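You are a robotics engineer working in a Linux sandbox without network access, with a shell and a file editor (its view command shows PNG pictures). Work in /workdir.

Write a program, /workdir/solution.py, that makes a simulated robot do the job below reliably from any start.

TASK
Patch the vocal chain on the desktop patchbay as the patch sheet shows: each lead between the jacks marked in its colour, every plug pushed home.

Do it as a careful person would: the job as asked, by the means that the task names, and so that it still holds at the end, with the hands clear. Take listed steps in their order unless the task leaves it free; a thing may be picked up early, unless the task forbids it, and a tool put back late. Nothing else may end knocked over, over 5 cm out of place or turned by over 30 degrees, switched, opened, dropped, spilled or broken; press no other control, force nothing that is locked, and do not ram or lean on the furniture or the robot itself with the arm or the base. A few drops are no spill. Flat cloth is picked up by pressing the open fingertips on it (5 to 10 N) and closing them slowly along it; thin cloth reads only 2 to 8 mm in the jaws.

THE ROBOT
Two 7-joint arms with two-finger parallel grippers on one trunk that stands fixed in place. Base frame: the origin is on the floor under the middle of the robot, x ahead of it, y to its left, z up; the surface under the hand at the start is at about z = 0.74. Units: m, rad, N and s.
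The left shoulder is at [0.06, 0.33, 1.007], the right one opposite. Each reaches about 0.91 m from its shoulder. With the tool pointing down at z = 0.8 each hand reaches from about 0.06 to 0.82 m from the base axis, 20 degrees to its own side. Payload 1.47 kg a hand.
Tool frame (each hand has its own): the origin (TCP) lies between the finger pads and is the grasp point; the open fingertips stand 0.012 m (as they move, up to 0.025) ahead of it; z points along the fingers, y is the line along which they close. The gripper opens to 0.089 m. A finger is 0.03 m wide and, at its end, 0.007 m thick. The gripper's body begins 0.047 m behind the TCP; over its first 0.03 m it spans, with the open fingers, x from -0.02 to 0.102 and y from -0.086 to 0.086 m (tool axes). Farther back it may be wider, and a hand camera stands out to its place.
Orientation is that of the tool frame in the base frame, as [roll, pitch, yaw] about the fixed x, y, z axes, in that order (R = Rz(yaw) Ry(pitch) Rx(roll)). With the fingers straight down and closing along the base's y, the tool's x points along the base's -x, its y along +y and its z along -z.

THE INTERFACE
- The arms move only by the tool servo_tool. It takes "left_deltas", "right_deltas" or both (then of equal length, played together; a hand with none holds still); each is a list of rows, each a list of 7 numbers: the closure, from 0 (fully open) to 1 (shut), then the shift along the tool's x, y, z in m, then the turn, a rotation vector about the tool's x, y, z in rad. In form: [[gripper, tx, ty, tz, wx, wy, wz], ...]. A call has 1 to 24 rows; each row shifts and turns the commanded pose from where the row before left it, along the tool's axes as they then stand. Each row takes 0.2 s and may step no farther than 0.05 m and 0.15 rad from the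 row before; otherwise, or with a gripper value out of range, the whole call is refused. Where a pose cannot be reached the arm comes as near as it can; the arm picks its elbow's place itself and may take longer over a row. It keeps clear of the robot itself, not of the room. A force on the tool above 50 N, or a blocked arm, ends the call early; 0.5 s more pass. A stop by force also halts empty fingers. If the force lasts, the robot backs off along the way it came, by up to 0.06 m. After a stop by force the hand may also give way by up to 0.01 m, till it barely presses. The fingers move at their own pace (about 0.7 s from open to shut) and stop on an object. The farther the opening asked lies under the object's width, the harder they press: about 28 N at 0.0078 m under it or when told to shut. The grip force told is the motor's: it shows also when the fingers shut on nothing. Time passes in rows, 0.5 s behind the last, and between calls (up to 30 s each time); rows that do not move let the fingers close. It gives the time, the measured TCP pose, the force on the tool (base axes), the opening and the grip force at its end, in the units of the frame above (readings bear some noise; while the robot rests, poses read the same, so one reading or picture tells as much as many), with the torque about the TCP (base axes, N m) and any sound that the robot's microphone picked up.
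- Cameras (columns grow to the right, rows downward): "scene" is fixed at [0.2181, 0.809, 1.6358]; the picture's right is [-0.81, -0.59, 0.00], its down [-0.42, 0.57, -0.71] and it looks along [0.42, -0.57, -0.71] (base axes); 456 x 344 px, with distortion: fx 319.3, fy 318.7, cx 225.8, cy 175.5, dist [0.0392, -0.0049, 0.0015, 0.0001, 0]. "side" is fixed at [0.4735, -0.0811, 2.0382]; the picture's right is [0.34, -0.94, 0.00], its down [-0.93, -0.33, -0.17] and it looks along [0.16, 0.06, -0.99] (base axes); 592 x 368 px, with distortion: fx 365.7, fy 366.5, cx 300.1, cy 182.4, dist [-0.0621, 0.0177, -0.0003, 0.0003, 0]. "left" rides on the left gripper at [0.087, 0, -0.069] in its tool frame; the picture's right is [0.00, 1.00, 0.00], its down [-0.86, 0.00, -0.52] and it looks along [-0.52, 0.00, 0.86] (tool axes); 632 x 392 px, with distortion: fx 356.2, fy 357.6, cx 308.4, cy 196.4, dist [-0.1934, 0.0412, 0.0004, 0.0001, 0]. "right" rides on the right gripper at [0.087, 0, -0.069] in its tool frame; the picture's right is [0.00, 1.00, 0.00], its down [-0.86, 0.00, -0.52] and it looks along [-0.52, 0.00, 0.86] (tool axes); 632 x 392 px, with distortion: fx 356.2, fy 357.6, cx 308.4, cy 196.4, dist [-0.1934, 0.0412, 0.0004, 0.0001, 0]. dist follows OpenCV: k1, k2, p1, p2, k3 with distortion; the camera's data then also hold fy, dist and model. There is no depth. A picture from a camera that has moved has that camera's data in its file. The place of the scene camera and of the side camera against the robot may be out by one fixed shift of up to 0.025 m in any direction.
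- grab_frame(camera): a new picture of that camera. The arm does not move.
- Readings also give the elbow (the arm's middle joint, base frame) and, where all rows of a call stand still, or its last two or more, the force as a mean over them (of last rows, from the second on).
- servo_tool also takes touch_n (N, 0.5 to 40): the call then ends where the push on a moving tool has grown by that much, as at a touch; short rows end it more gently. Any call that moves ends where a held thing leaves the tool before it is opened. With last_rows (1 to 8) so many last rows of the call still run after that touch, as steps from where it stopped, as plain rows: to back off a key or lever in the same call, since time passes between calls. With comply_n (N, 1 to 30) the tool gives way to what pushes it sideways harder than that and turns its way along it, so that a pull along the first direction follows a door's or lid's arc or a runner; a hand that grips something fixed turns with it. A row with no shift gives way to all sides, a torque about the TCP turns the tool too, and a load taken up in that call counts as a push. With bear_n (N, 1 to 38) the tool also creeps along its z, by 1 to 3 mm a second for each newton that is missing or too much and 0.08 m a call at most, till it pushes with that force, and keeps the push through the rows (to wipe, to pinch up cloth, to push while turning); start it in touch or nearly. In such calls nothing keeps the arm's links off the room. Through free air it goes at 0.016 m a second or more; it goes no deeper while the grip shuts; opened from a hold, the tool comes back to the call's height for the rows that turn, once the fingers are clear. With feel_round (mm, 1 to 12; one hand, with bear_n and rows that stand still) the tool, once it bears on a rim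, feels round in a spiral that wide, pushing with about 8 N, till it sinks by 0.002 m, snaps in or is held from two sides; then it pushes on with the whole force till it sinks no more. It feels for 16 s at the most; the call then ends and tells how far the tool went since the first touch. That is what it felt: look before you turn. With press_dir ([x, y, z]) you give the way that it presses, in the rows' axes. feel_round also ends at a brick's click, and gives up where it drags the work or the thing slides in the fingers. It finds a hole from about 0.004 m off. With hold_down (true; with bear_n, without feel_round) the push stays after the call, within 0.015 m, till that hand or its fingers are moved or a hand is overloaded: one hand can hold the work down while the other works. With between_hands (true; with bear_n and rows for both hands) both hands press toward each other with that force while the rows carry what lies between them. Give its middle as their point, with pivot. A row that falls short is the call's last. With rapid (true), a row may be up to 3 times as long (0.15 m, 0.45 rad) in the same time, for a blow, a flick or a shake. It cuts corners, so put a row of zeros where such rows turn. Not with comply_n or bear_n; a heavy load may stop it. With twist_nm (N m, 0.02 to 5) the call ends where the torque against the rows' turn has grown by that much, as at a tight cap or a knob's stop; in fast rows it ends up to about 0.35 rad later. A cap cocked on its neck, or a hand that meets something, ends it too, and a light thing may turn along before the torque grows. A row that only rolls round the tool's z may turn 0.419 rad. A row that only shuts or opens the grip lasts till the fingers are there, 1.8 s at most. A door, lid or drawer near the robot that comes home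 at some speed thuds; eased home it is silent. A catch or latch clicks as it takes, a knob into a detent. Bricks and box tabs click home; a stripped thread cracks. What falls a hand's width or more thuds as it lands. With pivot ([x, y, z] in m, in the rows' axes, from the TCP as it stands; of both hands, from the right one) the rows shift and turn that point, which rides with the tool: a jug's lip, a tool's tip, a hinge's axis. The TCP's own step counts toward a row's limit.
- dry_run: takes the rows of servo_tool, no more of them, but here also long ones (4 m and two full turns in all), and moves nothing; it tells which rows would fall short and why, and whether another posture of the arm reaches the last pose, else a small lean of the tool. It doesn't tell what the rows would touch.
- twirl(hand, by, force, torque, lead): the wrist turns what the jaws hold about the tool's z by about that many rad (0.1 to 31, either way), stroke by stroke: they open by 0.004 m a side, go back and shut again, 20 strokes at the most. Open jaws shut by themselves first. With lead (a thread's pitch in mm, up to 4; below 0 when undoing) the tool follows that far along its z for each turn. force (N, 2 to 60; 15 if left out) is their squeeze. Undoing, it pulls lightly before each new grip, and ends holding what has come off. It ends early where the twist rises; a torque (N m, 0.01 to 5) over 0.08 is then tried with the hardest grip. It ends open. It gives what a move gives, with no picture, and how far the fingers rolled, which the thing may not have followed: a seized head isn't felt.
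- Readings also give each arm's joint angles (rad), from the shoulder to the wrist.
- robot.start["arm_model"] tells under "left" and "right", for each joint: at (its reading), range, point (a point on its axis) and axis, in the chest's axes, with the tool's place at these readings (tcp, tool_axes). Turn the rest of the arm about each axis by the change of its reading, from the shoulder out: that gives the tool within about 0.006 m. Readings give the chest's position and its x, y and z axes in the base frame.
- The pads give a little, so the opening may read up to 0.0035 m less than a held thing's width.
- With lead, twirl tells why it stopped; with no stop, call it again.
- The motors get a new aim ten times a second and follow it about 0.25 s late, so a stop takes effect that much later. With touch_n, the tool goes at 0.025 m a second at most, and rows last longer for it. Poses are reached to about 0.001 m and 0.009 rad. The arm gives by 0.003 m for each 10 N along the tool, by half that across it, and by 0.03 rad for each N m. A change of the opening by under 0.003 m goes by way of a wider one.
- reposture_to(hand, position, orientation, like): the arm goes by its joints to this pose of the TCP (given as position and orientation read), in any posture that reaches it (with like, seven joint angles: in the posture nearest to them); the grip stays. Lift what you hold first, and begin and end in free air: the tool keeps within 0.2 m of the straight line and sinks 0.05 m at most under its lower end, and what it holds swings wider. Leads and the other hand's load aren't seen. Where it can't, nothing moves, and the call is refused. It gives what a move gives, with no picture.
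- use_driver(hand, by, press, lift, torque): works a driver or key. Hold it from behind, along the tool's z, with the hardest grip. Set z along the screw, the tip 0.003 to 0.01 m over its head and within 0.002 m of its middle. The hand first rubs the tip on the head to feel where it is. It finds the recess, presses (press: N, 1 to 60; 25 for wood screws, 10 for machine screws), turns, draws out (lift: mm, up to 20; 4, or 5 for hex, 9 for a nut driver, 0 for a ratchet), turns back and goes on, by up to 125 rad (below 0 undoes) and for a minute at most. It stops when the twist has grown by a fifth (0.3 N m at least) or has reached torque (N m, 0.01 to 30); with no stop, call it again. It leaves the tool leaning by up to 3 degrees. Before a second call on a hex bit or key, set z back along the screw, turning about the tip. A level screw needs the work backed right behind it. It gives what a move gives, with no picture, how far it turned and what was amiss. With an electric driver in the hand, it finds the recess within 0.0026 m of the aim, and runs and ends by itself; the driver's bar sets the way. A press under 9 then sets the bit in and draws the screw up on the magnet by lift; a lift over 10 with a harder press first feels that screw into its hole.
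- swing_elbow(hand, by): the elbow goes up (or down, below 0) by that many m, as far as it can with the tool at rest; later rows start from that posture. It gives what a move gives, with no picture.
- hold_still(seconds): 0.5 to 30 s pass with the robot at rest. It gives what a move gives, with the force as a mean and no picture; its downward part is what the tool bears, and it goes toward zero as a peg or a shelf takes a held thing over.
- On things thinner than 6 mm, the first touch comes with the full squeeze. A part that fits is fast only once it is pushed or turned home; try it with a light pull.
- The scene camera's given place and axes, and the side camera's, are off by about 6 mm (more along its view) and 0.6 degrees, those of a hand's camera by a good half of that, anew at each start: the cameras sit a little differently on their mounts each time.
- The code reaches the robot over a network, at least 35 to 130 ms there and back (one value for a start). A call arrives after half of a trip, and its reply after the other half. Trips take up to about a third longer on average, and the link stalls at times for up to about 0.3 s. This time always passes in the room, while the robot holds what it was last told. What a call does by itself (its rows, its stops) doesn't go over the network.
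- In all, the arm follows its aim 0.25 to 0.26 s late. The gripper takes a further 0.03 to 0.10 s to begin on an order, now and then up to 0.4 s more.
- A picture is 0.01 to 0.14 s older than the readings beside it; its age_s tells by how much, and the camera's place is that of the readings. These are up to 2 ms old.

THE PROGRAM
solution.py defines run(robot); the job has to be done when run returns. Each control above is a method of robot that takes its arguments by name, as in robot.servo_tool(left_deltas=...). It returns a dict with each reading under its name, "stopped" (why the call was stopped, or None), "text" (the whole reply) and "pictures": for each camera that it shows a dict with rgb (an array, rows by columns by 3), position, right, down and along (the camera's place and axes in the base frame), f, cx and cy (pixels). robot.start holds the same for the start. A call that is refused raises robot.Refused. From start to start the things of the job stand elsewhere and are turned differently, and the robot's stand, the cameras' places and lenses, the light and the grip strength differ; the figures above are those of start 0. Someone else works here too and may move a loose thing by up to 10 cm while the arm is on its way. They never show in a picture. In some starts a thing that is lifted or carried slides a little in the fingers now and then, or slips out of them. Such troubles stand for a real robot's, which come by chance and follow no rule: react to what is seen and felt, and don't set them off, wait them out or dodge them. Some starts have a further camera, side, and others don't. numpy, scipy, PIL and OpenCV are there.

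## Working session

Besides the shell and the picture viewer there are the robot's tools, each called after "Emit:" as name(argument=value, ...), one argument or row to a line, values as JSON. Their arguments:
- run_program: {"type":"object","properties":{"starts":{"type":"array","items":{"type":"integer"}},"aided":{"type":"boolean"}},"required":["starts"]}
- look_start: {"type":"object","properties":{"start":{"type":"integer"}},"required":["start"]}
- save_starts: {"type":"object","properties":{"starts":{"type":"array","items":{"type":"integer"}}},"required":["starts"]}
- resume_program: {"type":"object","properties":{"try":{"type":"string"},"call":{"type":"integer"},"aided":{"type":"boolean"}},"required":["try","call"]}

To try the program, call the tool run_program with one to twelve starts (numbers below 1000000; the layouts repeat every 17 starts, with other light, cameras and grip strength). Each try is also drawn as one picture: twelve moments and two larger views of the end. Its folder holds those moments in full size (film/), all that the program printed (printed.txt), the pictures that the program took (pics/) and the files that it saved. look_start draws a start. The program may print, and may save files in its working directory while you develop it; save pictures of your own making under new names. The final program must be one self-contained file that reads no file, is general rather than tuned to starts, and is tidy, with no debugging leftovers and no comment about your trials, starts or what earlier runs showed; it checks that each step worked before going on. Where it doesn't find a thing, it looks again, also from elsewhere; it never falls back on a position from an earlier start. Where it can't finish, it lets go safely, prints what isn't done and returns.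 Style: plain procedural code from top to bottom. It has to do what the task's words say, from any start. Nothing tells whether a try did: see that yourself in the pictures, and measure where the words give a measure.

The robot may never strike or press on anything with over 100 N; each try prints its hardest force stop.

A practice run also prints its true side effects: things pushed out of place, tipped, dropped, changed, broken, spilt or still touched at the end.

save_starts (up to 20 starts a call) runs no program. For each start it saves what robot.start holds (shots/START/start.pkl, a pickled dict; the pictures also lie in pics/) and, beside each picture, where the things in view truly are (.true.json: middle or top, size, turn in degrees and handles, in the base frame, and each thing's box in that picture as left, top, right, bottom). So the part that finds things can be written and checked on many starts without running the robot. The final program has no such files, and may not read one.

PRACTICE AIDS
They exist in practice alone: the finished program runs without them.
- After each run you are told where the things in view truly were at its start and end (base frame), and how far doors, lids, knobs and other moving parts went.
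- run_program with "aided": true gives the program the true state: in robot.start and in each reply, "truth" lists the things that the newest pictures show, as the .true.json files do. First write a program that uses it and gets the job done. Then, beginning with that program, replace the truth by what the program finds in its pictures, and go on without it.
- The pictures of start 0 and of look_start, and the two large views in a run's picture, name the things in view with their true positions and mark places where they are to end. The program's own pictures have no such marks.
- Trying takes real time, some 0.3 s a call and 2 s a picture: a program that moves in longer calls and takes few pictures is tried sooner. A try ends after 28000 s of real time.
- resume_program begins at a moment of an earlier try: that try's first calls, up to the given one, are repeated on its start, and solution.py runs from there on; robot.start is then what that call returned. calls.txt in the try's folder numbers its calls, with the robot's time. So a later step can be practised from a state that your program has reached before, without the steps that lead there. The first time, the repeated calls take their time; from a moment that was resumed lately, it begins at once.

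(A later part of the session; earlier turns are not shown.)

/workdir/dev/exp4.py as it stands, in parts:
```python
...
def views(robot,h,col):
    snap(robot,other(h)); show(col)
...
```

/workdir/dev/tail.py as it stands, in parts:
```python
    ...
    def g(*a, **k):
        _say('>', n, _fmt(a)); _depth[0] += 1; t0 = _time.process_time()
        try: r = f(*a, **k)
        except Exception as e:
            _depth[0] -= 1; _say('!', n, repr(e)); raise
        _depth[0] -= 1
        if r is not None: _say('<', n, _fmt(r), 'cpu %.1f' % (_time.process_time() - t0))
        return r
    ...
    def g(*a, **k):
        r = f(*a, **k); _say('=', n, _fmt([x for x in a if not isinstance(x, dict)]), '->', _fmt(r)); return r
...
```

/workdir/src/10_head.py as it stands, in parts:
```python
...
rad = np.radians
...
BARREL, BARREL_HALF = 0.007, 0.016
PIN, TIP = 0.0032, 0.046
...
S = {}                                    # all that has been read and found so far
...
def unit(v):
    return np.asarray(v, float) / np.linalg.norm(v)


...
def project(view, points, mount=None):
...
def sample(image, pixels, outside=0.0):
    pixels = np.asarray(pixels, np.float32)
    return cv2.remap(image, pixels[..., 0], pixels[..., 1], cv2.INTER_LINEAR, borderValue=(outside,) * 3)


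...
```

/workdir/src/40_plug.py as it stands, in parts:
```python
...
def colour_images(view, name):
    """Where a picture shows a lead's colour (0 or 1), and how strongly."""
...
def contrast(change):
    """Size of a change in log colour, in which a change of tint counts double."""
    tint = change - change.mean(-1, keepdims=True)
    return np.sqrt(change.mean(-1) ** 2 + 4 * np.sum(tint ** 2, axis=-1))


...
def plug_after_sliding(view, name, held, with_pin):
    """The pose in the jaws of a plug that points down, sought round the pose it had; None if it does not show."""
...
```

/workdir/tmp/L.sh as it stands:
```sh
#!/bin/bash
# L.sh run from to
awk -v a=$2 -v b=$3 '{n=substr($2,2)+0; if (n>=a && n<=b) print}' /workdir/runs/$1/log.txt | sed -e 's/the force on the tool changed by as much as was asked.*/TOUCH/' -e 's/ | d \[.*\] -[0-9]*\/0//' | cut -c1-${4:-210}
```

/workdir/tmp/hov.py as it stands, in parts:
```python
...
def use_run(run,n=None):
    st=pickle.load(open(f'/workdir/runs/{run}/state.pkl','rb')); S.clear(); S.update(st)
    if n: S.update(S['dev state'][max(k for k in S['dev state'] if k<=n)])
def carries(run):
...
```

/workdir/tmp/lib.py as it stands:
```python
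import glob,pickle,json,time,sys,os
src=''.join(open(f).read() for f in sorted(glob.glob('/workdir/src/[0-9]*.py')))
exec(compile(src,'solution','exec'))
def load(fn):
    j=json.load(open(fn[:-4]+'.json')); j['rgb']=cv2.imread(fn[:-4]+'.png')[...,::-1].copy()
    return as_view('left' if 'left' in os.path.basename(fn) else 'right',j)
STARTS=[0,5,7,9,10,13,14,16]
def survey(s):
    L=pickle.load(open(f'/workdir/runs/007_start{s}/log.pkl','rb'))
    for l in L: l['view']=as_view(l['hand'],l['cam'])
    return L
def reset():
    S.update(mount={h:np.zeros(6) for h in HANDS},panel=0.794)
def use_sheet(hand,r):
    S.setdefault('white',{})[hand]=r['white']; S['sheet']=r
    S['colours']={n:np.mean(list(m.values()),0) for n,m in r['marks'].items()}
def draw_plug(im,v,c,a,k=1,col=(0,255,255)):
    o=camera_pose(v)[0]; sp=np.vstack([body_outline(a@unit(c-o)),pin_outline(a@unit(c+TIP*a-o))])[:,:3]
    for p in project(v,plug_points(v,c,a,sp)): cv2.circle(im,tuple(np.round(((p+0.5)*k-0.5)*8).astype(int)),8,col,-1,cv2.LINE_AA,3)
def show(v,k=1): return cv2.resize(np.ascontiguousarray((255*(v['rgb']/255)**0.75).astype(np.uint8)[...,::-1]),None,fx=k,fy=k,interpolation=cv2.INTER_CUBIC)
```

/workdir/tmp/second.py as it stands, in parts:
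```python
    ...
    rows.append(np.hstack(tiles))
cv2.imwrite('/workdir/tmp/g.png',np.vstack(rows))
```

```bash
cd /workdir; cat > tmp/t1.py <<'EOF'
exec(open('/workdir/tmp/hov.py').read().split("if __name__")[0])
use_run('016_start14')
for n in (139,143,147):
    for t in S['dev truth'][n]:
        if 'purple' in t['name'] or 'bay' in t['name']: print(n,t)
EOF
python tmp/t1.py | cut -c1-600; tmp/L.sh 016_start14 1096 1107 220 | sed -e 's/ q \[[^]]*\]//'| grep -v bay_in;  tmp/L.sh 016_start15 135 152 220 | sed -e 's/ q \[[^]]*\]//'| grep -v bay_in
```

```text
139 {'name': 'purple patch lead', 'centre': [0.482, -0.174, 0.782], 'corners': [[0.37, -0.239, 0.747], [0.37, -0.239, 0.747], [0.539, -0.178, 0.786], [0.502, -0.107, 0.834]], 'top_z': 0.86}
139 {'name': 'purple patch plug', 'centre': [0.502, -0.107, 0.8], 'size': [0.014, 0.014, 0.072], 'yaw': -107.0, 'tilt': 0, 'foot_top_z': [0.764, 0.836]}
139 {'name': 'purple patch plug', 'centre': [0.36, -0.271, 0.747], 'size': [0.014, 0.014, 0.072], 'yaw': -30.0, 'tilt': 90, 'foot_top_z': [0.74, 0.754]}
139 {'name': 'desktop patchbay', 'centre': [0.575, -0.013, 0.767], 'size': [0.3, 0.125, 0.054], 'yaw': -113.0, 'tilt': 0, 'foot_top_z': [0.74, 0.794]}
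143 {'name': 'purple patch lead', 'centre': [0.575, -0.124, 0.89], 'corners': [[0.502, -0.107, 0.834], [0.584, -0.184, 0.901], [0.604, -0.168, 0.912], [0.596, -0.05, 0.89]], 'top_z': 0.913}
143 {'name': 'purple patch plug', 'centre': [0.502, -0.107, 0.8], 'size': [0.014, 0.014, 0.072], 'yaw': -107.0, 'tilt': 0, 'foot_top_z': [0.764, 0.836]}
143 {'name': 'purple patch plug', 'centre': [0.595, -0.049, 0.846], 'size': [0.014, 0.014, 0.072], 'yaw': -3.0, 'tilt': 2, 'foot_top_z': [0.809, 0.882]}
143 {'name': 'desktop patchbay', 'centre': [0.575, -0.013, 0.767], 'size': [0.3, 0.125, 0.054], 'yaw': -113.0, 'tilt': 0, 'foot_top_z': [0.74, 0.794]}
147 {'name': 'purple patch lead', 'centre': [0.583, -0.121, 0.876], 'corners': [[0.502, -0.107, 0.834], [0.594, -0.18, 0.883], [0.614, -0.169, 0.89], [0.609, -0.048, 0.882]], 'top_z': 0.89}
147 {'name': 'purple patch plug', 'centre': [0.502, -0.107, 0.8], 'size': [0.014, 0.014, 0.072], 'yaw': -107.0, 'tilt': 0, 'foot_top_z': [0.764, 0.836]}
147 {'name': 'purple patch plug', 'centre': [0.595, -0.05, 0.829], 'size': [0.014, 0.014, 0.072], 'yaw': 8.0, 'tilt': 14, 'foot_top_z': [0.792, 0.866]}
147 {'name': 'desktop patchbay', 'centre': [0.575, -0.013, 0.767], 'size': [0.3, 0.125, 0.054], 'yaw': -113.0, 'tilt': 0, 'foot_top_z': [0.74, 0.794]}
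1804.7 #1096      pic left p [0.342 -0.201 0.756] 171/103 | p [0.313 0.056 0.747] -65/90 intool [-0.0248 -0.0124 0.0023] [-0.0008 0.0004 0.0283]
1804.7 #1096      = plug_between_fingers (purple) -> ([-0.0064 0.0004 0.0195], [0.6057 -0.0191 0.7954])
1804.7 #1096    < take ([-0.0064 0.0004 0.0195], [0.6057 -0.0191 0.7954]) cpu 0.2
1804.7 #1096    > insert (left, purple, (input, 6), ([-0.0064 0.0004 0.0195], [0.6057 -0.0191 0.7954]))
1810.0 #1097      . servo l 22  [0.4068 -0.0842 0.9061] [-193 -37] F [-0.1, 0.8, -0.4] w 0.014  
1810.8 #1098      . servo l 1  [0.4059 -0.0854 0.912] [-193 -37] F [0.2, 0.4, -0.2] w 0.014  
1810.8 #1099      pic left p [0.423 -0.09 0.891] 32/5 | p [0.355 0.036 0.747] -138/90 intool [-0.0009 -0.0007 0.0277]
1810.8 #1099      = plug_after_sliding (purple, ([-0.0064 0.0004 0.0195], [0.6057 -0.0191 0.7954]), True) -> ([-0.0071 0.0004 0.021], [0.6663 -0.0191 0.7454])
1812.9 #1100      . servo l 7  [0.4821 -0.105 0.8672] [-193 -42] F [0.5, -0.3, 0.9] w 0.014  
1812.9 #1101      pic left p [0.501 -0.11 0.847] 32/1 | p [0.408 0.009 0.747] -135/90 intool [-0.0009 -0.0006 0.0278]
1812.9 #1101      = plug_after_sliding (purple, ([-0.0071 0.0004 0.021], [0.6663 -0.0191 0.7454]), False) -> ([-0.0076 0.0004 0.0204], [0.556 -0.0189 0.8309])
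1812.9 #1101      > enter (left, purple, (input, 6), ([-0.0076 0.0004 0.0204], [0.556 -0.0189 0.8309]), -3.367)
1814.1 #1102        . servo l 2  [0.4835 -0.1021 0.8565] [-193 -34] F [0.1, -0.3, 0.0] w 0.014  
1816.4 #1103        . servo l 14 {'touch_n': 5} [0.4852 -0.101 0.8518] [-193 -34] F [0.2, 0.3, 0.2] w 0.014 stopped in row 9 (left hand): TOUCH
1833.5 #1104        . servo l 6 {'bear_n': 10} [0.4844 -0.1073 0.8414] [-193 -34] F [0.4, -0.7, 1.2] w 0.0136 stopped in row 6 (left hand): it sank and bears again, or is held from two sid
1833.5 #1105        pic left p [0.497 -0.11 0.822] 42/41 | p [0.408 0.009 0.747] -135/90 intool [0.001 0 0.0233]
1833.5 #1105        = plug_after_sliding (purple, ([-0.0076 0.0004 0.0204], [0.556 -0.0189 0.8309]), False) -> None
1835.6 #1106      . servo l 7  [0.4049 -0.0831 0.9123] [-193 -34] F [0.7, -0.1, -0.1] w 0.0138  
1835.6 #1107      pic left p [0.417 -0.086 0.893] 42/41 | p [0.41 0.009 0.747] -141/90 intool [0.0011 0.0001 0.0231]
1835.6 #1107      = plug_after_sliding (purple, ([-0.0076 0.0004 0.0204], [0.556 -0.0189 0.8309]), True) -> None
1835.6 #1107      = plug_after_sliding (purple, ([-0.0076 0.0004 0.0204], [0.556 -0.0189 0.8309]), False) -> None
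1835.6 #1107    ! insert RuntimeError('the purple plug has slid in the fingers')
1835.6 #1107  ! advance RuntimeError('the purple plug has slid in the fingers')
1835.6 #1107  > let_go ()
1835.6 #1107    > put_back (left)
 199.7 #135      pic left p [0.567 -0.131 0.8] -102/0 | p [0.397 -0.267 0.747] -32/90 intool [-0.0049 0.0008 0.0295]
 199.7 #135      = plug_between_fingers (purple) -> ([-0.0094 0.0002 0.0207], [0.4863 0.0144 0.8736])
 199.7 #135    < take ([-0.0094 0.0002 0.0207], [0.4863 0.0144 0.8736]) cpu 0.1
 199.7 #135    > insert (left, purple, (output, 4), ([-0.0094 0.0002 0.0207], [0.4863 0.0144 0.8736]))
 205.1 #136      . servo l 19  [0.4962 -0.0675 0.9135] [-180 -29] F [0.9, -0.7, 0.3] w 0.0136  
 205.1 #137      pic left p [0.567 -0.131 0.8] -102/0 | p [0.515 -0.068 0.89] -9/2 intool [-0.0044 -0.0005 0.0297]
 205.1 #137      = plug_after_sliding (purple, ([-0.0094 0.0002 0.0207], [0.4863 0.0144 0.8736]), True) -> ([-0.0096 0.0002 0.0204], [0.4083 0.0144 0.9127])
 208.1 #138      . servo l 11  [0.6424 -0.0659 0.8699] [-180 -24] F [0.2, 0.3, -1.0] w 0.0136  
 208.1 #139      pic left p [0.567 -0.131 0.8] -102/0 | p [0.659 -0.065 0.845] -9/7 intool [-0.0046 0.0002 0.0294]
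 208.1 #139      = plug_after_sliding (purple, ([-0.0096 0.0002 0.0204], [0.4083 0.0144 0.9127]), False) -> ([-0.0096 0.0002 0.0204], [0.4083 0.0144 0.9127])
 208.1 #139      > enter (left, purple, (output, 4), ([-0.0096 0.0002 0.0204], [0.4083 0.0144 0.9127]), -3.144)
 209.2 #140        . servo l 1  [0.6405 -0.0663 0.8578] [-180 -24] F [0.1, -0.1, -0.9] w 0.0136  
 211.3 #141        . servo l 13 {'touch_n': 5} [0.6396 -0.0668 0.8542] [-180 -24] F [0.0, 0.0, 0.9] w 0.0136 stopped in row 8 (left hand): TOUCH
 225.0 #142        . servo l 6 {'bear_n': 10} [0.6351 -0.0665 0.8412] [-181 -25] F [0.8, -0.8, 0.0] w 0.0137 stopped in row 6 (left hand): it sank and bears again, or is held from two side
 225.0 #143        pic left p [0.567 -0.131 0.8] -102/0 | p [0.655 -0.067 0.819] 1/4 intool [-0.0079 -0.0003 0.029]
 225.0 #143        = plug_after_sliding (purple, ([-0.0096 0.0002 0.0204], [0.4083 0.0144 0.9127]), False) -> ([-0.0104 0.0002 0.0186], [0.2773 0.0142 0.9607])
 227.6 #144      . servo l 9  [0.4981 -0.0674 0.9167] [-180 -24] F [-0.3, 0.5, -0.2] w 0.0137  
 227.6 #145      pic left p [0.567 -0.131 0.8] -102/0 | p [0.517 -0.068 0.893] 2/4 intool [-0.0077 -0.0007 0.0293]
 227.6 #145      = plug_after_sliding (purple, ([-0.0096 0.0002 0.0204], [0.4083 0.0144 0.9127]), True) -> ([-0.0102 0.0002 0.0189], [0.3024 0.0143 0.9531])
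 230.7 #146      . servo l 11  [0.6412 -0.0653 0.8672] [-180 -18] F [-0.3, 1.0, -0.2] w 0.0137  
 230.7 #147      pic left p [0.567 -0.131 0.8] -102/0 | p [0.658 -0.065 0.842] 2/2 intool [-0.0079 -0 0.0296]
 230.7 #147      = plug_after_sliding (purple, ([-0.0102 0.0002 0.0189], [0.3024 0.0143 0.9531]), False) -> ([-0.0102 0.0002 0.0189], [0.3024 0.0143 0.9531])
 230.7 #147      > enter (left, purple, (output, 4), ([-0.0102 0.0002 0.0189], [0.3024 0.0143 0.9531]), -3.144)
 231.9 #148        . servo l 1  [0.6418 -0.0663 0.8595] [-180 -17] F [-0.3, -0.6, -0.1] w 0.0137  
 232.8 #149        . servo l 1  [0.6428 -0.0668 0.8585] [-180 -18] F [-0.3, -1.0, -0.7] w 0.0137  
 236.0 #150        . servo l 13 {'touch_n': 5} [0.642 -0.0664 0.8458] [-180 -18] F [-0.1, 0.7, 0.5] w 0.0137  
 238.1 #151        . servo l 7 {'touch_n': 12} [0.6416 -0.0663 0.8377] [-180 -18] F [-2.5, 1.2, 6.1] w 0.0137  
 238.1 #152        pic left p [0.567 -0.131 0.8] -102/0 | p [0.659 -0.066 0.813] 2/2 intool [-0.0082 0.0004 0.0294]
 238.1 #152        = plug_after_sliding (purple, ([-0.0102 0.0002 0.0189], [0.3024 0.0143 0.9531]), False) -> ([-0.0102 0.0002 0.0189], [0.3024 0.0143 0.9531])
 238.1 #152      < enter 0.01678 cpu 0.1
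```

```bash
cd /workdir; cat > tmp/gt.py <<'EOF'
exec(open('/workdir/tmp/hov.py').read().split("if __name__")[0])
def truth_held(n,v,name):
    o,R=v['tool']; T=S['dev truth'][n]
    P=[t for t in T if t['name']==name+' patch plug']
    if not P: return None
    p=min(P,key=lambda t:np.linalg.norm(t['centre']-o)); c=np.array(p['centre'])
    if np.linalg.norm(c-o)>0.05: return None
    L=[t for t in T if t['name']==name+' patch lead']
    e=min([np.array(L[0]['corners'][k]) for k in (0,-1)],key=lambda e:np.linalg.norm(e-c)) if L else None
    a=(unit(c-e)@R); ct=(c-o)@R
    return ct,a,p['tilt'],np.linalg.norm(c-e)
R16=['016_start%d'%s for s in (1,9,10,14,15,16)]
if __name__=='__main__':
  for run in R16:
    use_run(run)
    for c in carries(run)[:9]:
        h=c['held']; ang=lambda a:np.degrees(np.arctan2(a[0],a[2]))
        s='%-8s #%d %-5s %-6s take %5.1f %5.1f %4.1f |'%(run[4:],c['take'],c['hand'],c['name'],*(1000*(h[0]+0.0098*h[1])[::2]),ang(h[1]))
        for k,n in enumerate(c['pics'][:2]):
            v=load(c['F'][n]); g=truth_held(n,v,c['name'])
            if g is None: continue
            hand_tilt=-np.degrees(np.arctan2(-v['tool'][1][2,0],-v['tool'][1][2,2]))
            e=plug_after_sliding(v,c['name'],h,k==0)
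            s+=' true %5.1f %5.1f %4.1f (hand %4.1f t%d)'%(1000*g[0][0],1000*g[0][2],ang(g[1]),-hand_tilt,g[2])
            s+=' est %5.1f %5.1f %4.1f |'%(*(1000*(e[0]+0.0098*e[1])[::2]),ang(e[1])) if e is not None and e is not h else ' est %-16s |'%('same' if e is h else 'None')
        print(s)
EOF
python tmp/gt.py
```

```text
start1   #96 right purple take  -1.5  33.7 26.1 | true  -1.7  34.3 27.9 (hand 26.2 t1) est same             | true  -2.5  34.5 26.2 (hand 26.1 t2) est same             |
start1   #140 left  purple take  -6.0  27.8 28.7 | true  -6.9  27.7 30.4 (hand 28.7 t2) est same             | true  -6.7  28.1 30.1 (hand 28.8 t2) est same             |
start1   #200 left  green  take  -3.1  31.7 25.8 | true  -3.6  31.5 27.7 (hand 26.0 t1) est same             | true  -3.6  32.0 147.6 (hand 25.7 t2) est same             |
start1   #264 left  green  take  -6.3  26.4 29.1 | true  -6.3  26.3 30.5 (hand 28.9 t2) est same             | true  -6.5  26.1 31.1 (hand 29.2 t1) est same             |
start1   #337 right yellow take  -4.6  32.3 25.0 | true  -5.1  32.5 26.8 (hand 25.1 t1) est same             | true  -4.9  32.4 36.3 (hand 24.9 t2) est  -3.9  32.4 28.0 |
start1   #381 left  yellow take  -5.5  25.3 18.5 | true  -7.0  25.6 20.2 (hand 18.5 t2) est same             | true  -7.2  25.5 -72.6 (hand 18.5 t2) est same             |
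start1   #455 left  red    take  -3.3  33.0 25.8 | true  -3.9  32.9 -122.3 (hand 25.6 t2) est same             | true  -3.6  32.7 -94.3 (hand 26.0 t1) est same             |
start1   #528 right red    take  -8.1  26.0 28.9 | true  -8.3  25.7 30.7 (hand 29.0 t1) est same             | true  -8.2  26.0 30.6 (hand 28.9 t1) est same             |
start9   #94 right purple take  -0.6  35.4 32.8 | true  -1.8  36.2 27.4 (hand 32.7 t5) est  -1.9  36.1 24.3 | true  -1.4  36.0 -125.3 (hand 24.2 t3) est  -1.2  36.2 27.3 |
start9   #144 left  purple take  -6.9  29.2 29.0 | true  -8.1  29.1 29.4 (hand 29.3 t2) est same             | true  -7.7  28.6 31.8 (hand 29.1 t2) est  -7.7  29.1 25.0 |
start9   #206 left  green  take  -2.2  32.2 25.5 | true  -3.3  32.2 -139.9 (hand 25.3 t2) est same             | true  -2.9  32.3 -102.2 (hand 25.8 t1) est same             |
start9   #249 right green  take  -5.2  28.3 28.7 | true  -6.1  28.5 30.8 (hand 28.7 t2) est same             | true  -6.3  27.9 30.3 (hand 28.7 t2) est  -5.8  28.2 25.7 |
start9   #316 right yellow take  -3.4  31.9 24.5 | true  -4.8  31.8 26.6 (hand 24.9 t2) est same             | true  -3.5  31.9 -104.4 (hand 24.5 t5) est  -2.7  32.0 28.0 |
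start9   #358 left  yellow take  -7.6  22.9 20.7 | true  -8.8  22.8 22.4 (hand 20.8 t1) est same             | true  -9.5  22.6 -81.6 (hand 20.7 t2) est same             |
start9   #439 left  red    take  -2.4  32.2 25.1 | true  -3.9  31.7 -135.4 (hand 25.3 t1) est same             | true  -3.0  32.7 -100.2 (hand 25.1 t0) est same             |
start9   #512 right red    take  -6.8  28.6 28.4 | true  -7.7  28.5 29.7 (hand 28.6 t3) est same             | true  -7.8  28.2 29.5 (hand 28.4 t3) est  -7.5  28.5 25.4 |
start10  #96 right purple take  -2.2  34.0 25.3 | true  -2.6  33.5 -136.6 (hand 25.3 t2) est same             | true  -2.7  33.8 -103.9 (hand 25.2 t2) est same             |
start10  #137 right purple take  -5.2  27.5 28.3 | true  -5.6  28.0 31.4 (hand 28.1 t5) est same             | true  -5.5  27.4 31.9 (hand 28.5 t4) est same             |
start10  #199 left  green  take  -3.2  33.6 25.7 | true  -3.4  33.2 142.4 (hand 26.0 t1) est same             | true  -3.6  32.9 136.5 (hand 25.3 t2) est same             |
start10  #241 left  green  take  -7.3  25.3 28.6 | true  -7.5  25.6 29.9 (hand 28.3 t2) est same             | true  -8.4  25.3 28.6 (hand 28.6 t1) est same             |
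start10  #296 right yellow take  -1.4  34.5 24.6 | true  -2.4  34.1 27.7 (hand 24.4 t4) est same             | true  -1.7  34.6 55.8 (hand 24.5 t4) est same             |
start10  #341 left  yellow take  -5.1  25.8 21.2 | true  -5.7  25.5 22.7 (hand 21.1 t2) est same             | true  -5.2  25.9 -79.5 (hand 21.5 t1) est same             |
start10  #544 left  red    take  -3.4  32.3 26.0 | true  -3.3  31.4 -144.7 (hand 25.9 t4) est same             | true  -3.0  31.7 -106.6 (hand 26.0 t4) est  -3.0  32.1 29.0 |
start10  #590 right red    take  -6.5  28.9 28.7 | true  -7.8  29.2 27.2 (hand 28.8 t0) est same             | true  -7.3  28.5 27.5 (hand 28.8 t0) est  -7.4  28.9 23.7 |
start14  #95 right purple take  -3.0  31.9 25.8 | true  -3.6  32.6 28.0 (hand 25.8 t2) est same             | true  -3.7  32.0 28.3 (hand 26.0 t1) est same             |
start14  #139 left  purple take  -6.8  29.2 28.9 | true  -7.4  29.7 30.3 (hand 28.6 t3) est same             | true  -7.4  28.8 30.5 (hand 29.1 t2) est  -7.6  29.1 24.9 |
start14  #239 left  purple take  -6.5  23.2 20.7 | true  -6.8  23.1 32.8 (hand 20.9 t13) est  -4.9  22.4 31.2 |
start14  #766 right yellow take  -3.3  30.8 24.1 | true  -3.7  31.2 25.9 (hand 24.3 t2) est same             | true  -3.9  31.8 32.6 (hand 24.1 t2) est same             |
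start14  #809 right yellow take  -3.0  28.7 29.8 | true  -2.4  27.3 29.5 (hand 29.5 t1) est same             | true  -2.4  27.9 -70.0 (hand 30.2 t0) est same             |
start14  #1096 left  purple take  -0.5  27.3 37.3 | true  -0.9  27.7 -118.0 (hand 37.4 t5) est  -0.6  28.4 41.8 | true  -0.9  27.8 -96.2 (hand 42.2 t1) est  -1.7  27.6 30.3 |
start14  #1199 right purple take  -5.4  25.6 32.4 | true  -6.5  26.3 33.7 (hand 32.3 t1) est same             | true  -5.6  25.7 33.9 (hand 32.7 t1) est same             |
start14  #1244 left  purple take  -5.7  29.0 26.9 | true  -6.0  28.4 28.3 (hand 26.7 t2) est same             | true  -6.3  29.0 27.3 (hand 27.4 t2) est  -6.4  28.9 23.4 |
start14  #1287 left  green  take  -2.7  32.3 21.4 | true  -3.5  32.2 -124.3 (hand 21.4 t1) est same             | true  -3.2  32.1 -100.6 (hand 21.4 t1) est same             |
start15  #93 right purple take  -2.9  34.4 26.1 | true  -2.8  35.1 27.7 (hand 26.1 t2) est same             | true  -3.6  35.1 26.5 (hand 26.5 t1) est same             |
start15  #135 left  purple take  -4.6  29.3 29.1 | true  -4.4  29.7 30.8 (hand 29.1 t2) est  -5.7  29.3 23.6 | true  -4.6  29.4 32.5 (hand 24.3 t7) est  -5.4  29.2 25.1 |
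start15  #207 left  green  take  -2.1  34.9 25.2 | true  -1.8  35.2 -134.7 (hand 25.8 t1) est same             | true  -1.8  34.6 -99.8 (hand 25.3 t2) est same             |
start15  #250 right green  take  -4.3  32.2 28.9 | true  -4.6  32.9 29.3 (hand 29.3 t2) est same             | true  -4.4  33.0 31.4 (hand 28.8 t2) est same             |
start15  #313 right yellow take  -0.6  33.8 25.1 | true  -1.9  34.1 26.6 (hand 25.0 t2) est same             | true  -0.9  34.7 -102.6 (hand 25.5 t1) est same             |
start15  #360 left  yellow take  -6.2  26.6 19.9 | true  -6.9  27.5 21.6 (hand 19.9 t2) est same             | true  -6.9  27.2 22.0 (hand 20.3 t2) est same             |
start15  #426 left  red    take  -2.2  35.2 25.1 | true  -2.1  34.7 -132.2 (hand 25.4 t2) est same             | true  -2.4  35.6 -99.0 (hand 25.0 t2) est same             |
start15  #469 right red    take  -1.7  31.1 20.6 | true  -2.2  31.4 22.3 (hand 20.7 t2) est same             | true  -2.7  32.4 34.1 (hand 20.9 t2) est same             |
start16  #95 right purple take  -4.1  32.9 25.3 | true  -5.3  33.5 25.8 (hand 25.3 t1) est same             | true  -4.7  33.4 26.8 (hand 25.2 t1) est same             |
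start16  #139 left  purple take  -3.6  29.3 29.3 | true  -4.9  29.5 29.2 (hand 29.2 t2) est same             | true  -4.4  29.7 31.3 (hand 29.0 t2) est same             |
start16  #205 left  green  take  -2.0  33.8 26.6 | true  -2.3  33.3 28.3 (hand 26.6 t1) est same             | true  -2.0  33.4 -100.2 (hand 26.5 t1) est same             |
start16  #248 right green  take  -8.3  25.0 28.6 | true -10.0  25.2 28.5 (hand 28.7 t2) est same             | true  -9.1  25.1 30.4 (hand 28.7 t2) est  -9.0  24.9 25.6 |
start16  #314 right yellow take  -2.5  30.3 24.2 | true  -3.2  31.0 -136.5 (hand 24.3 t2) est same             | true  -3.2  30.8 -105.5 (hand 24.0 t2) est same             |
start16  #357 right yellow take  -2.6  29.1 19.2 | true  -3.8  29.3 20.9 (hand 19.3 t2) est same             | true  -4.0  29.9 -79.7 (hand 19.1 t2) est same             |
start16  #424 left  red    take  -1.8  34.2 25.8 | true  -1.9  33.8 -130.5 (hand 25.5 t2) est same             | true  -2.5  33.7 -100.4 (hand 25.9 t1) est same             |
start16  #466 left  red    take  -6.0  28.3 28.8 | true  -6.8  28.1 28.7 (hand 28.8 t2) est same             | true  -6.8  27.8 30.3 (hand 28.6 t2) est same             |
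```

```bash
cd /workdir; cat > tmp/t2.py <<'EOF'
exec(open('/workdir/tmp/gt.py').read().split("if __name__")[0])
tiles=[]
for run,tk in (('016_start15',135),('016_start9',94),('016_start10',296),('016_start10',137),('016_start1',264)):
    use_run(run)
    c=[c for c in carries(run) if c['take']==tk][0]
    for n in [c['take']]+c['pics'][:2]:
        v=load(c['F'][n]); o,R=v['tool']; im=show(v,4); im=(255*(im/255)**0.7).astype(np.uint8)
        draw_plug(im,v,o+R@c['held'][0],R@c['held'][1],4)
        t=im[4*150:4*392,4*292:4*325].copy(); cv2.putText(t,'%s#%d'%(run[9:],n),(2,20),0,0.6,(0,255,255),1); tiles.append(t)
cv2.imwrite('/workdir/tmp/g.png',np.hstack(tiles))
EOF
python tmp/t2.py
```

```text
Traceback (most recent call last):
  File "/workdir/tmp/t2.py", line 1, in <module>
    exec(open('/workdir/tmp/gt.py').read().split("if __name__")[0])
    ~~~~^^^^^^^^^^^^^^^^^^^^^^^^^^^^^^^^^^^^^^^^^^^^^^^^^^^^^^^^^^^
  File "<string>", line 1
    exec(open('/workdir/tmp/hov.py').read().split("
                                                  ^
SyntaxError: unterminated string literal (detected at line 1)
```

View /workdir/tmp/g.png

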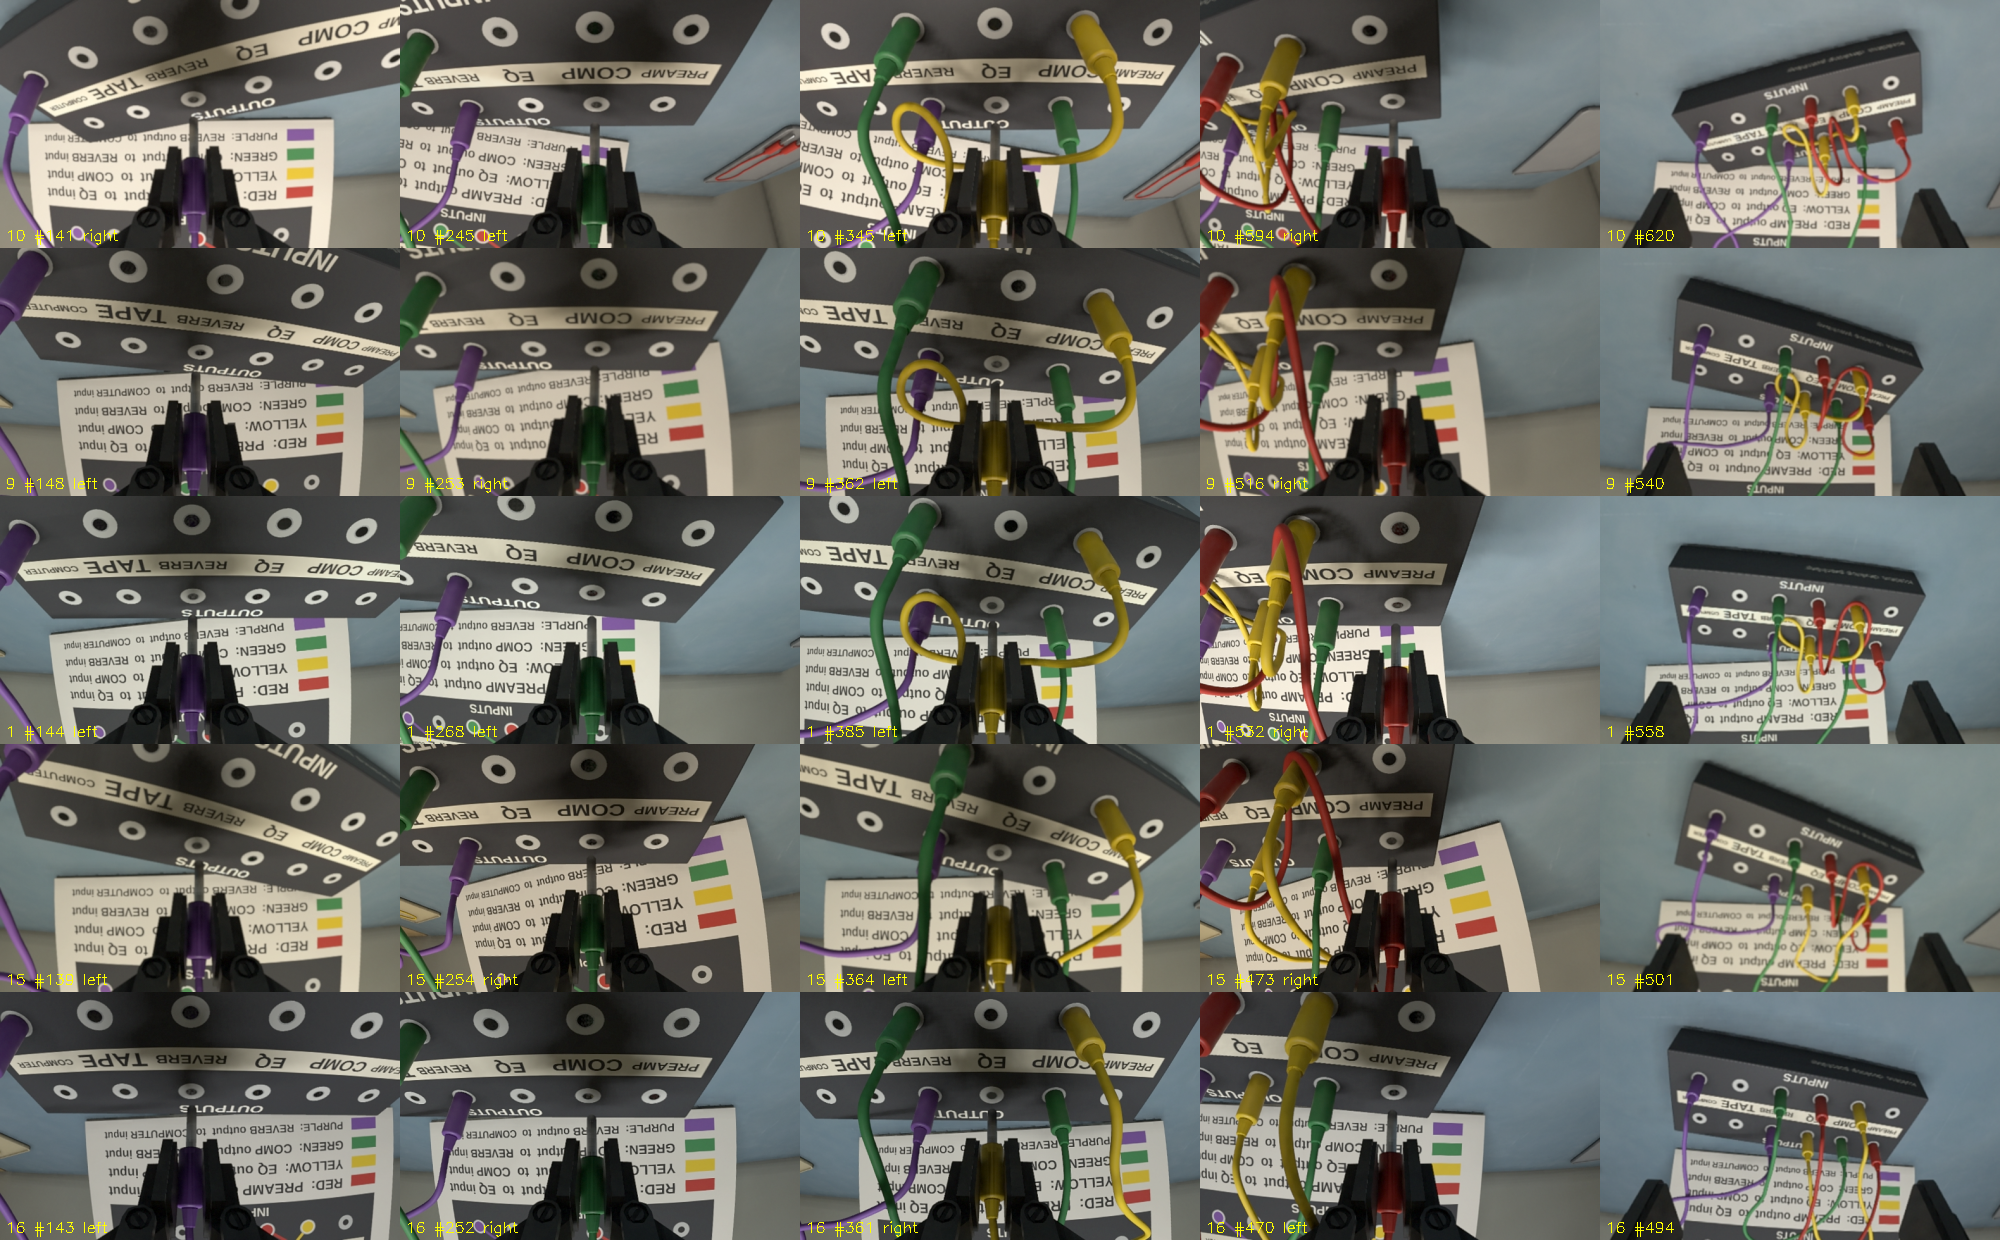

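```bash
cd /workdir; sed -i "1s/.*/exec(open('\/workdir\/tmp\/gt.py').read().rsplit('if __name__',1)[0])/" tmp/t2.py; python tmp/t2.py
```

```text
(no output)
```

View /workdir/tmp/g.png

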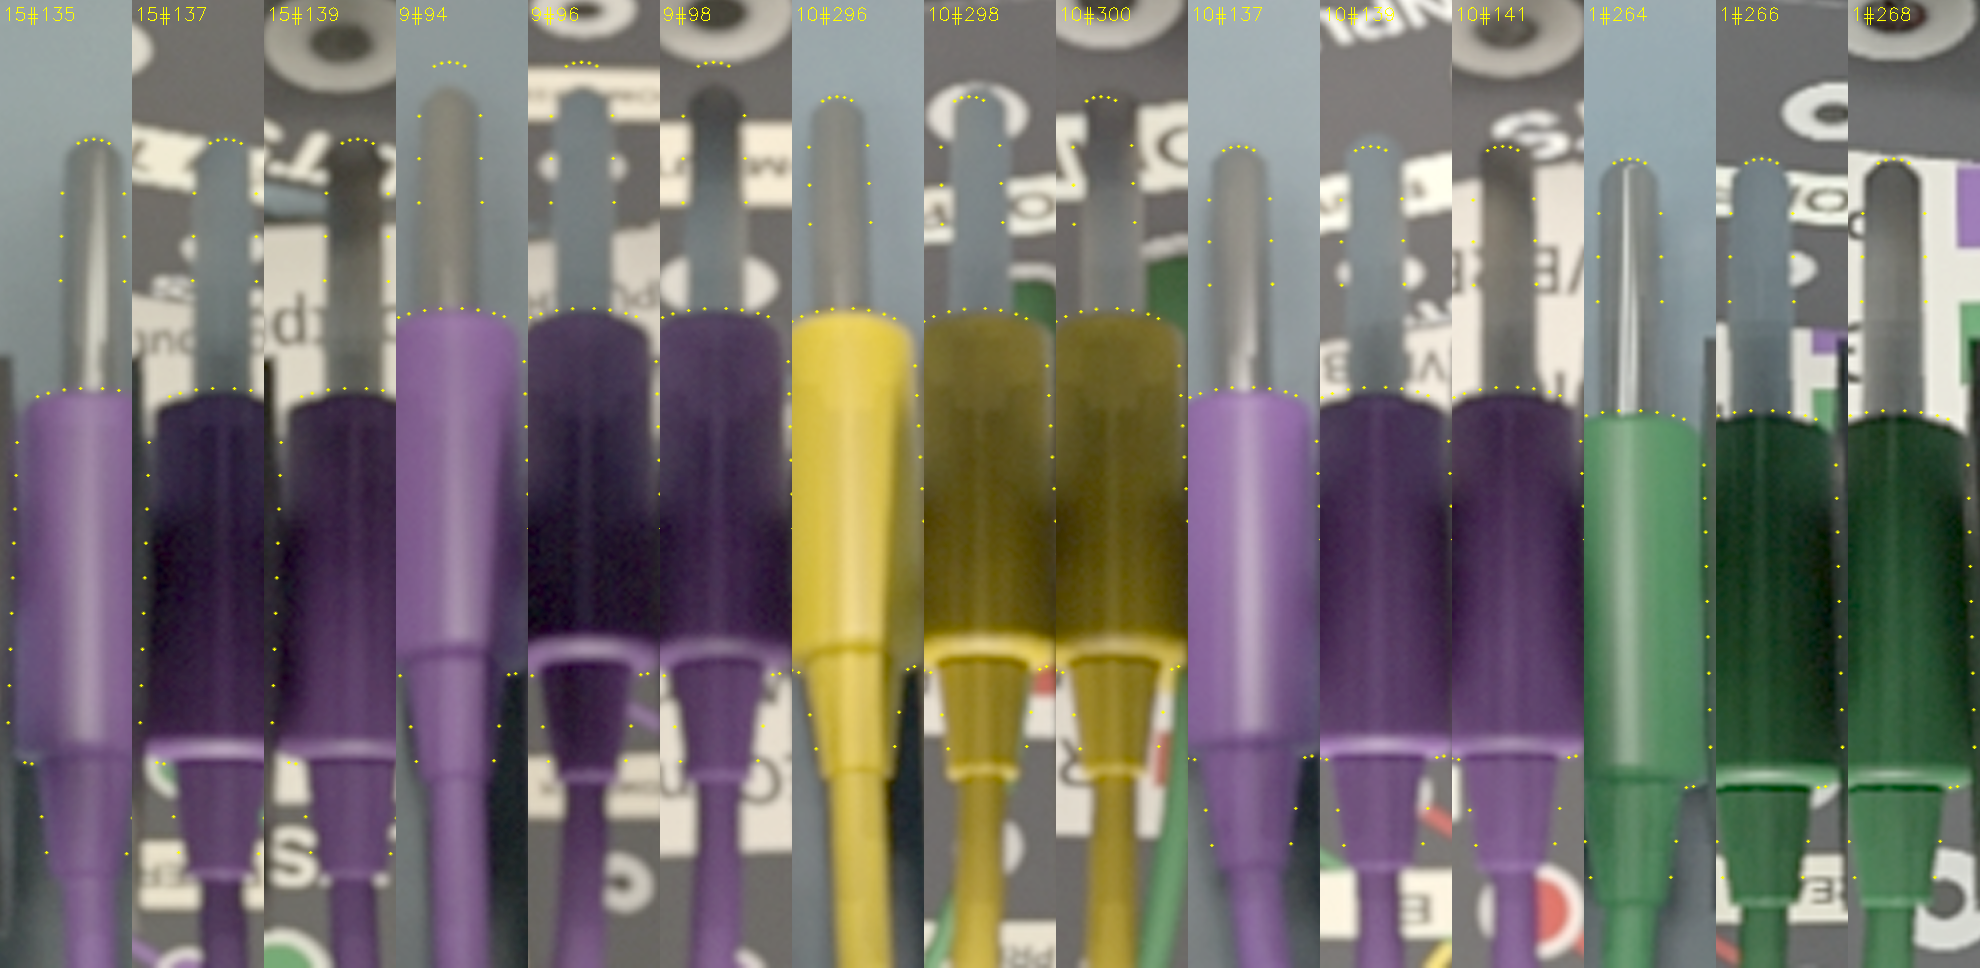

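```bash
cd /workdir; cat > tmp/slide2.py <<'EOF'
exec(open('/workdir/tmp/gt.py').read().rsplit('if __name__',1)[0])
ang=lambda a:np.degrees(np.arctan2(a[0],a[2]))
def est(views,name,held,P):
    along, across, swing = (m.reshape(-1, 1) for m in np.meshgrid(
        np.linspace(-0.008, 0.008, 41), np.linspace(-0.002, 0.002, 3), rad(np.linspace(-16, 16, 65))))
    front = unit(np.cross([0, 1, 0], held[1]))
    centres, axes = held[0] + along * held[1] + across * front, np.cos(swing) * held[1] + np.sin(swing) * front
    fronts, side = np.cos(swing) * front - np.sin(swing) * held[1], np.cross(held[1], front)
    fan=rad(np.linspace(-1, 1, 9))[:, None]
    origin, frame = views[0]['tool']
    pixels=lambda points: project(views[0], origin + points @ frame.T)
    rims=[pixels((centres + at * axes)[:, None] + BARREL * (np.sin(45 * fan) * side + np.cos(45 * fan) * fronts[:, None])) for at in (-0.0155,0.0151)]
    ball = (centres + (TIP - PIN) * axes)[:, None]; bp=pixels(ball)
    radius = np.linalg.norm(pixels(ball + PIN * side) - bp, axis=2, keepdims=True)
    ownp=pixels(ball - np.linspace(0, P['own'], 5)[:, None] * axes[:, None])
    arc = np.hstack([np.sin(P['arc'] * fan), -np.cos(P['arc'] * fan)])
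    tot=[]
    for view in views:
        shades= np.log(view['soft'] + 8)
        step=lambda image,rim,full: np.tanh((sample(image, rim + [0, 1.2]) - sample(image, rim - [0, 1.2])) / full).mean(1)
        sc=[step(shades.mean(2),rims[0],0.9),step(colour_images(view, name)[1] / (view['soft'].mean(2) + 8),rims[1],0.4)]
        own = sample(shades, ownp).mean(1, keepdims=True)
        inside, outside = (np.tanh((contrast(sample(shades, bp + (radius + k) * arc) - own) / P['c'])**P['pw']).mean(1) for k in (P['i'], P['o']))
        sc.append(P['w']*(outside-inside)); tot.append(sc)
    scores=np.mean(tot,0)
    best = np.argmax(np.sum(scores, axis=0) - np.sum(np.hstack([along / 0.015, across / 0.005, swing / 0.7]) ** 2, axis=1))
    return centres[best],axes[best],scores[:,best]
D=[]
for run in R16:
    use_run(run)
    for c in carries(run)[:13]:
        if len(c['pics'])<2: continue
        vs=[load(c['F'][n]) for n in c['pics'][:2]]
        gs=[truth_held(n,v,c['name']) for n,v in zip(c['pics'],vs)]
        if any(g is None for g in gs) or abs(gs[1][0]-gs[0][0]).max()>0.003: continue
        v=vs[0]; hand=np.degrees(np.arctan2(-v['tool'][1][2,0],-v['tool'][1][2,2]))
        a=ang(gs[0][1])
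        if abs(a-hand)>15: a=hand+gs[0][2]*0.85
        ct=(gs[0][0]+gs[1][0])/2; a=np.array([np.sin(rad(a)),0,np.cos(rad(a))])
        for v in vs: colour_images(v,c['name'])
        D.append((run,c,vs,ct+0.0362*a,a,dict(S['mount']),{k:S[k] for k in ('white','colours')}))
print(len(D))
def test(P,nv,seed=0,verbose=False):
    rng=np.random.default_rng(seed); E=[]; M=[]
    for run,c,vs,tip,a,m,o in D:
        S['mount']=m; S.update(o)
        h=c['held']; f=unit(np.cross([0,1,0],h[1])); sw=rad(rng.uniform(-6,6))
        h2=(h[0]+rng.uniform(-0.003,0.003)*h[1],np.cos(sw)*h[1]+np.sin(sw)*f)
        cc,aa,sc=est(vs[:nv],c['name'],h2,P); M.append(sc)
        e=1000*(cc+TIP*aa-tip)@unit(np.cross([0,1,0],a)); E.append(e)
        if verbose: print(run,c['take'],c['name'],'%.1f'%e,'take %.1f'%(1000*(h[0]+TIP*h[1]-tip)@unit(np.cross([0,1,0],a))),sc.round(2))
    E=np.array(E); print(nv,P,'median %.2f mad %.2f'%(np.median(E),np.median(abs(E-np.median(E)))),'worst',np.sort(E)[[0,1,2,-3,-2,-1]].round(1),'min',np.min(M,0).round(2),flush=True)
if __name__=='__main__':
  base=dict(own=0.008,arc=70,c=0.3,pw=1,i=-1.6,o=1.0,w=1.5)
  for nv in (1,2):
    test(base,nv)
    test({**base,'c':0.15},nv)
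    test({**base,'arc':45},nv)
    test({**base,'arc':45,'c':0.15},nv)
    test({**base,'arc':45,'c':0.15,'own':0.003},nv)
    test({**base,'arc':45,'c':0.15,'own':0.003,'pw':2},nv)
EOF
time python tmp/slide2.py
```

```text
52
1 {'own': 0.008, 'arc': 70, 'c': 0.3, 'pw': 1, 'i': -1.6, 'o': 1.0, 'w': 1.5} median -0.33 mad 0.72 worst [-11.8  -5.4  -2.    1.    1.1   1.4] min [0.58 0.35 0.29]
1 {'own': 0.008, 'arc': 70, 'c': 0.15, 'pw': 1, 'i': -1.6, 'o': 1.0, 'w': 1.5} median -0.93 mad 0.78 worst [-12.5  -5.4  -2.4   0.6   0.7   1. ] min [0.6  0.35 0.24]
1 {'own': 0.008, 'arc': 45, 'c': 0.3, 'pw': 1, 'i': -1.6, 'o': 1.0, 'w': 1.5} median -0.28 mad 0.73 worst [-11.8  -2.   -2.    1.    1.    1.4] min [0.52 0.35 0.38]
1 {'own': 0.008, 'arc': 45, 'c': 0.15, 'pw': 1, 'i': -1.6, 'o': 1.0, 'w': 1.5} median -0.66 mad 0.71 worst [-12.5  -2.4  -2.4   0.6   0.8   1. ] min [0.56 0.35 0.36]
1 {'own': 0.003, 'arc': 45, 'c': 0.15, 'pw': 1, 'i': -1.6, 'o': 1.0, 'w': 1.5} median -0.60 mad 0.72 worst [-12.5  -2.4  -2.4   0.6   0.6   0.8] min [0.56 0.35 0.37]
1 {'own': 0.003, 'arc': 45, 'c': 0.15, 'pw': 2, 'i': -1.6, 'o': 1.0, 'w': 1.5} median -0.82 mad 0.71 worst [-12.5  -2.4  -2.4   0.6   0.6   0.8] min [0.6  0.35 0.53]
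2 {'own': 0.008, 'arc': 70, 'c': 0.3, 'pw': 1, 'i': -1.6, 'o': 1.0, 'w': 1.5} median -0.29 mad 0.62 worst [-11.5  -6.2  -2.2   1.1   1.3   1.8] min [0.38 0.36 0.18]
2 {'own': 0.008, 'arc': 70, 'c': 0.15, 'pw': 1, 'i': -1.6, 'o': 1.0, 'w': 1.5} median -0.45 mad 0.66 worst [-11.1  -5.8  -2.4   0.7   0.8   1.3] min [0.38 0.35 0.13]
2 {'own': 0.008, 'arc': 45, 'c': 0.3, 'pw': 1, 'i': -1.6, 'o': 1.0, 'w': 1.5} median -0.25 mad 0.49 worst [-11.5  -8.9  -2.6   0.8   1.3   1.4] min [0.38 0.35 0.15]
2 {'own': 0.008, 'arc': 45, 'c': 0.15, 'pw': 1, 'i': -1.6, 'o': 1.0, 'w': 1.5} median -0.46 mad 0.69 worst [-11.5  -9.3  -2.6   0.7   0.8   0.9] min [0.38 0.35 0.12]
2 {'own': 0.003, 'arc': 45, 'c': 0.15, 'pw': 1, 'i': -1.6, 'o': 1.0, 'w': 1.5} median -0.56 mad 0.64 worst [-11.8  -2.4  -2.2   0.4   0.5   0.8] min [0.38 0.35 0.28]
2 {'own': 0.003, 'arc': 45, 'c': 0.15, 'pw': 2, 'i': -1.6, 'o': 1.0, 'w': 1.5} median -0.63 mad 0.60 worst [-11.8  -3.4  -2.4   0.6   0.6   0.8] min [0.38 0.44 0.34]
real	0m30.007s
user	0m29.505s
sys	0m0.820s
```

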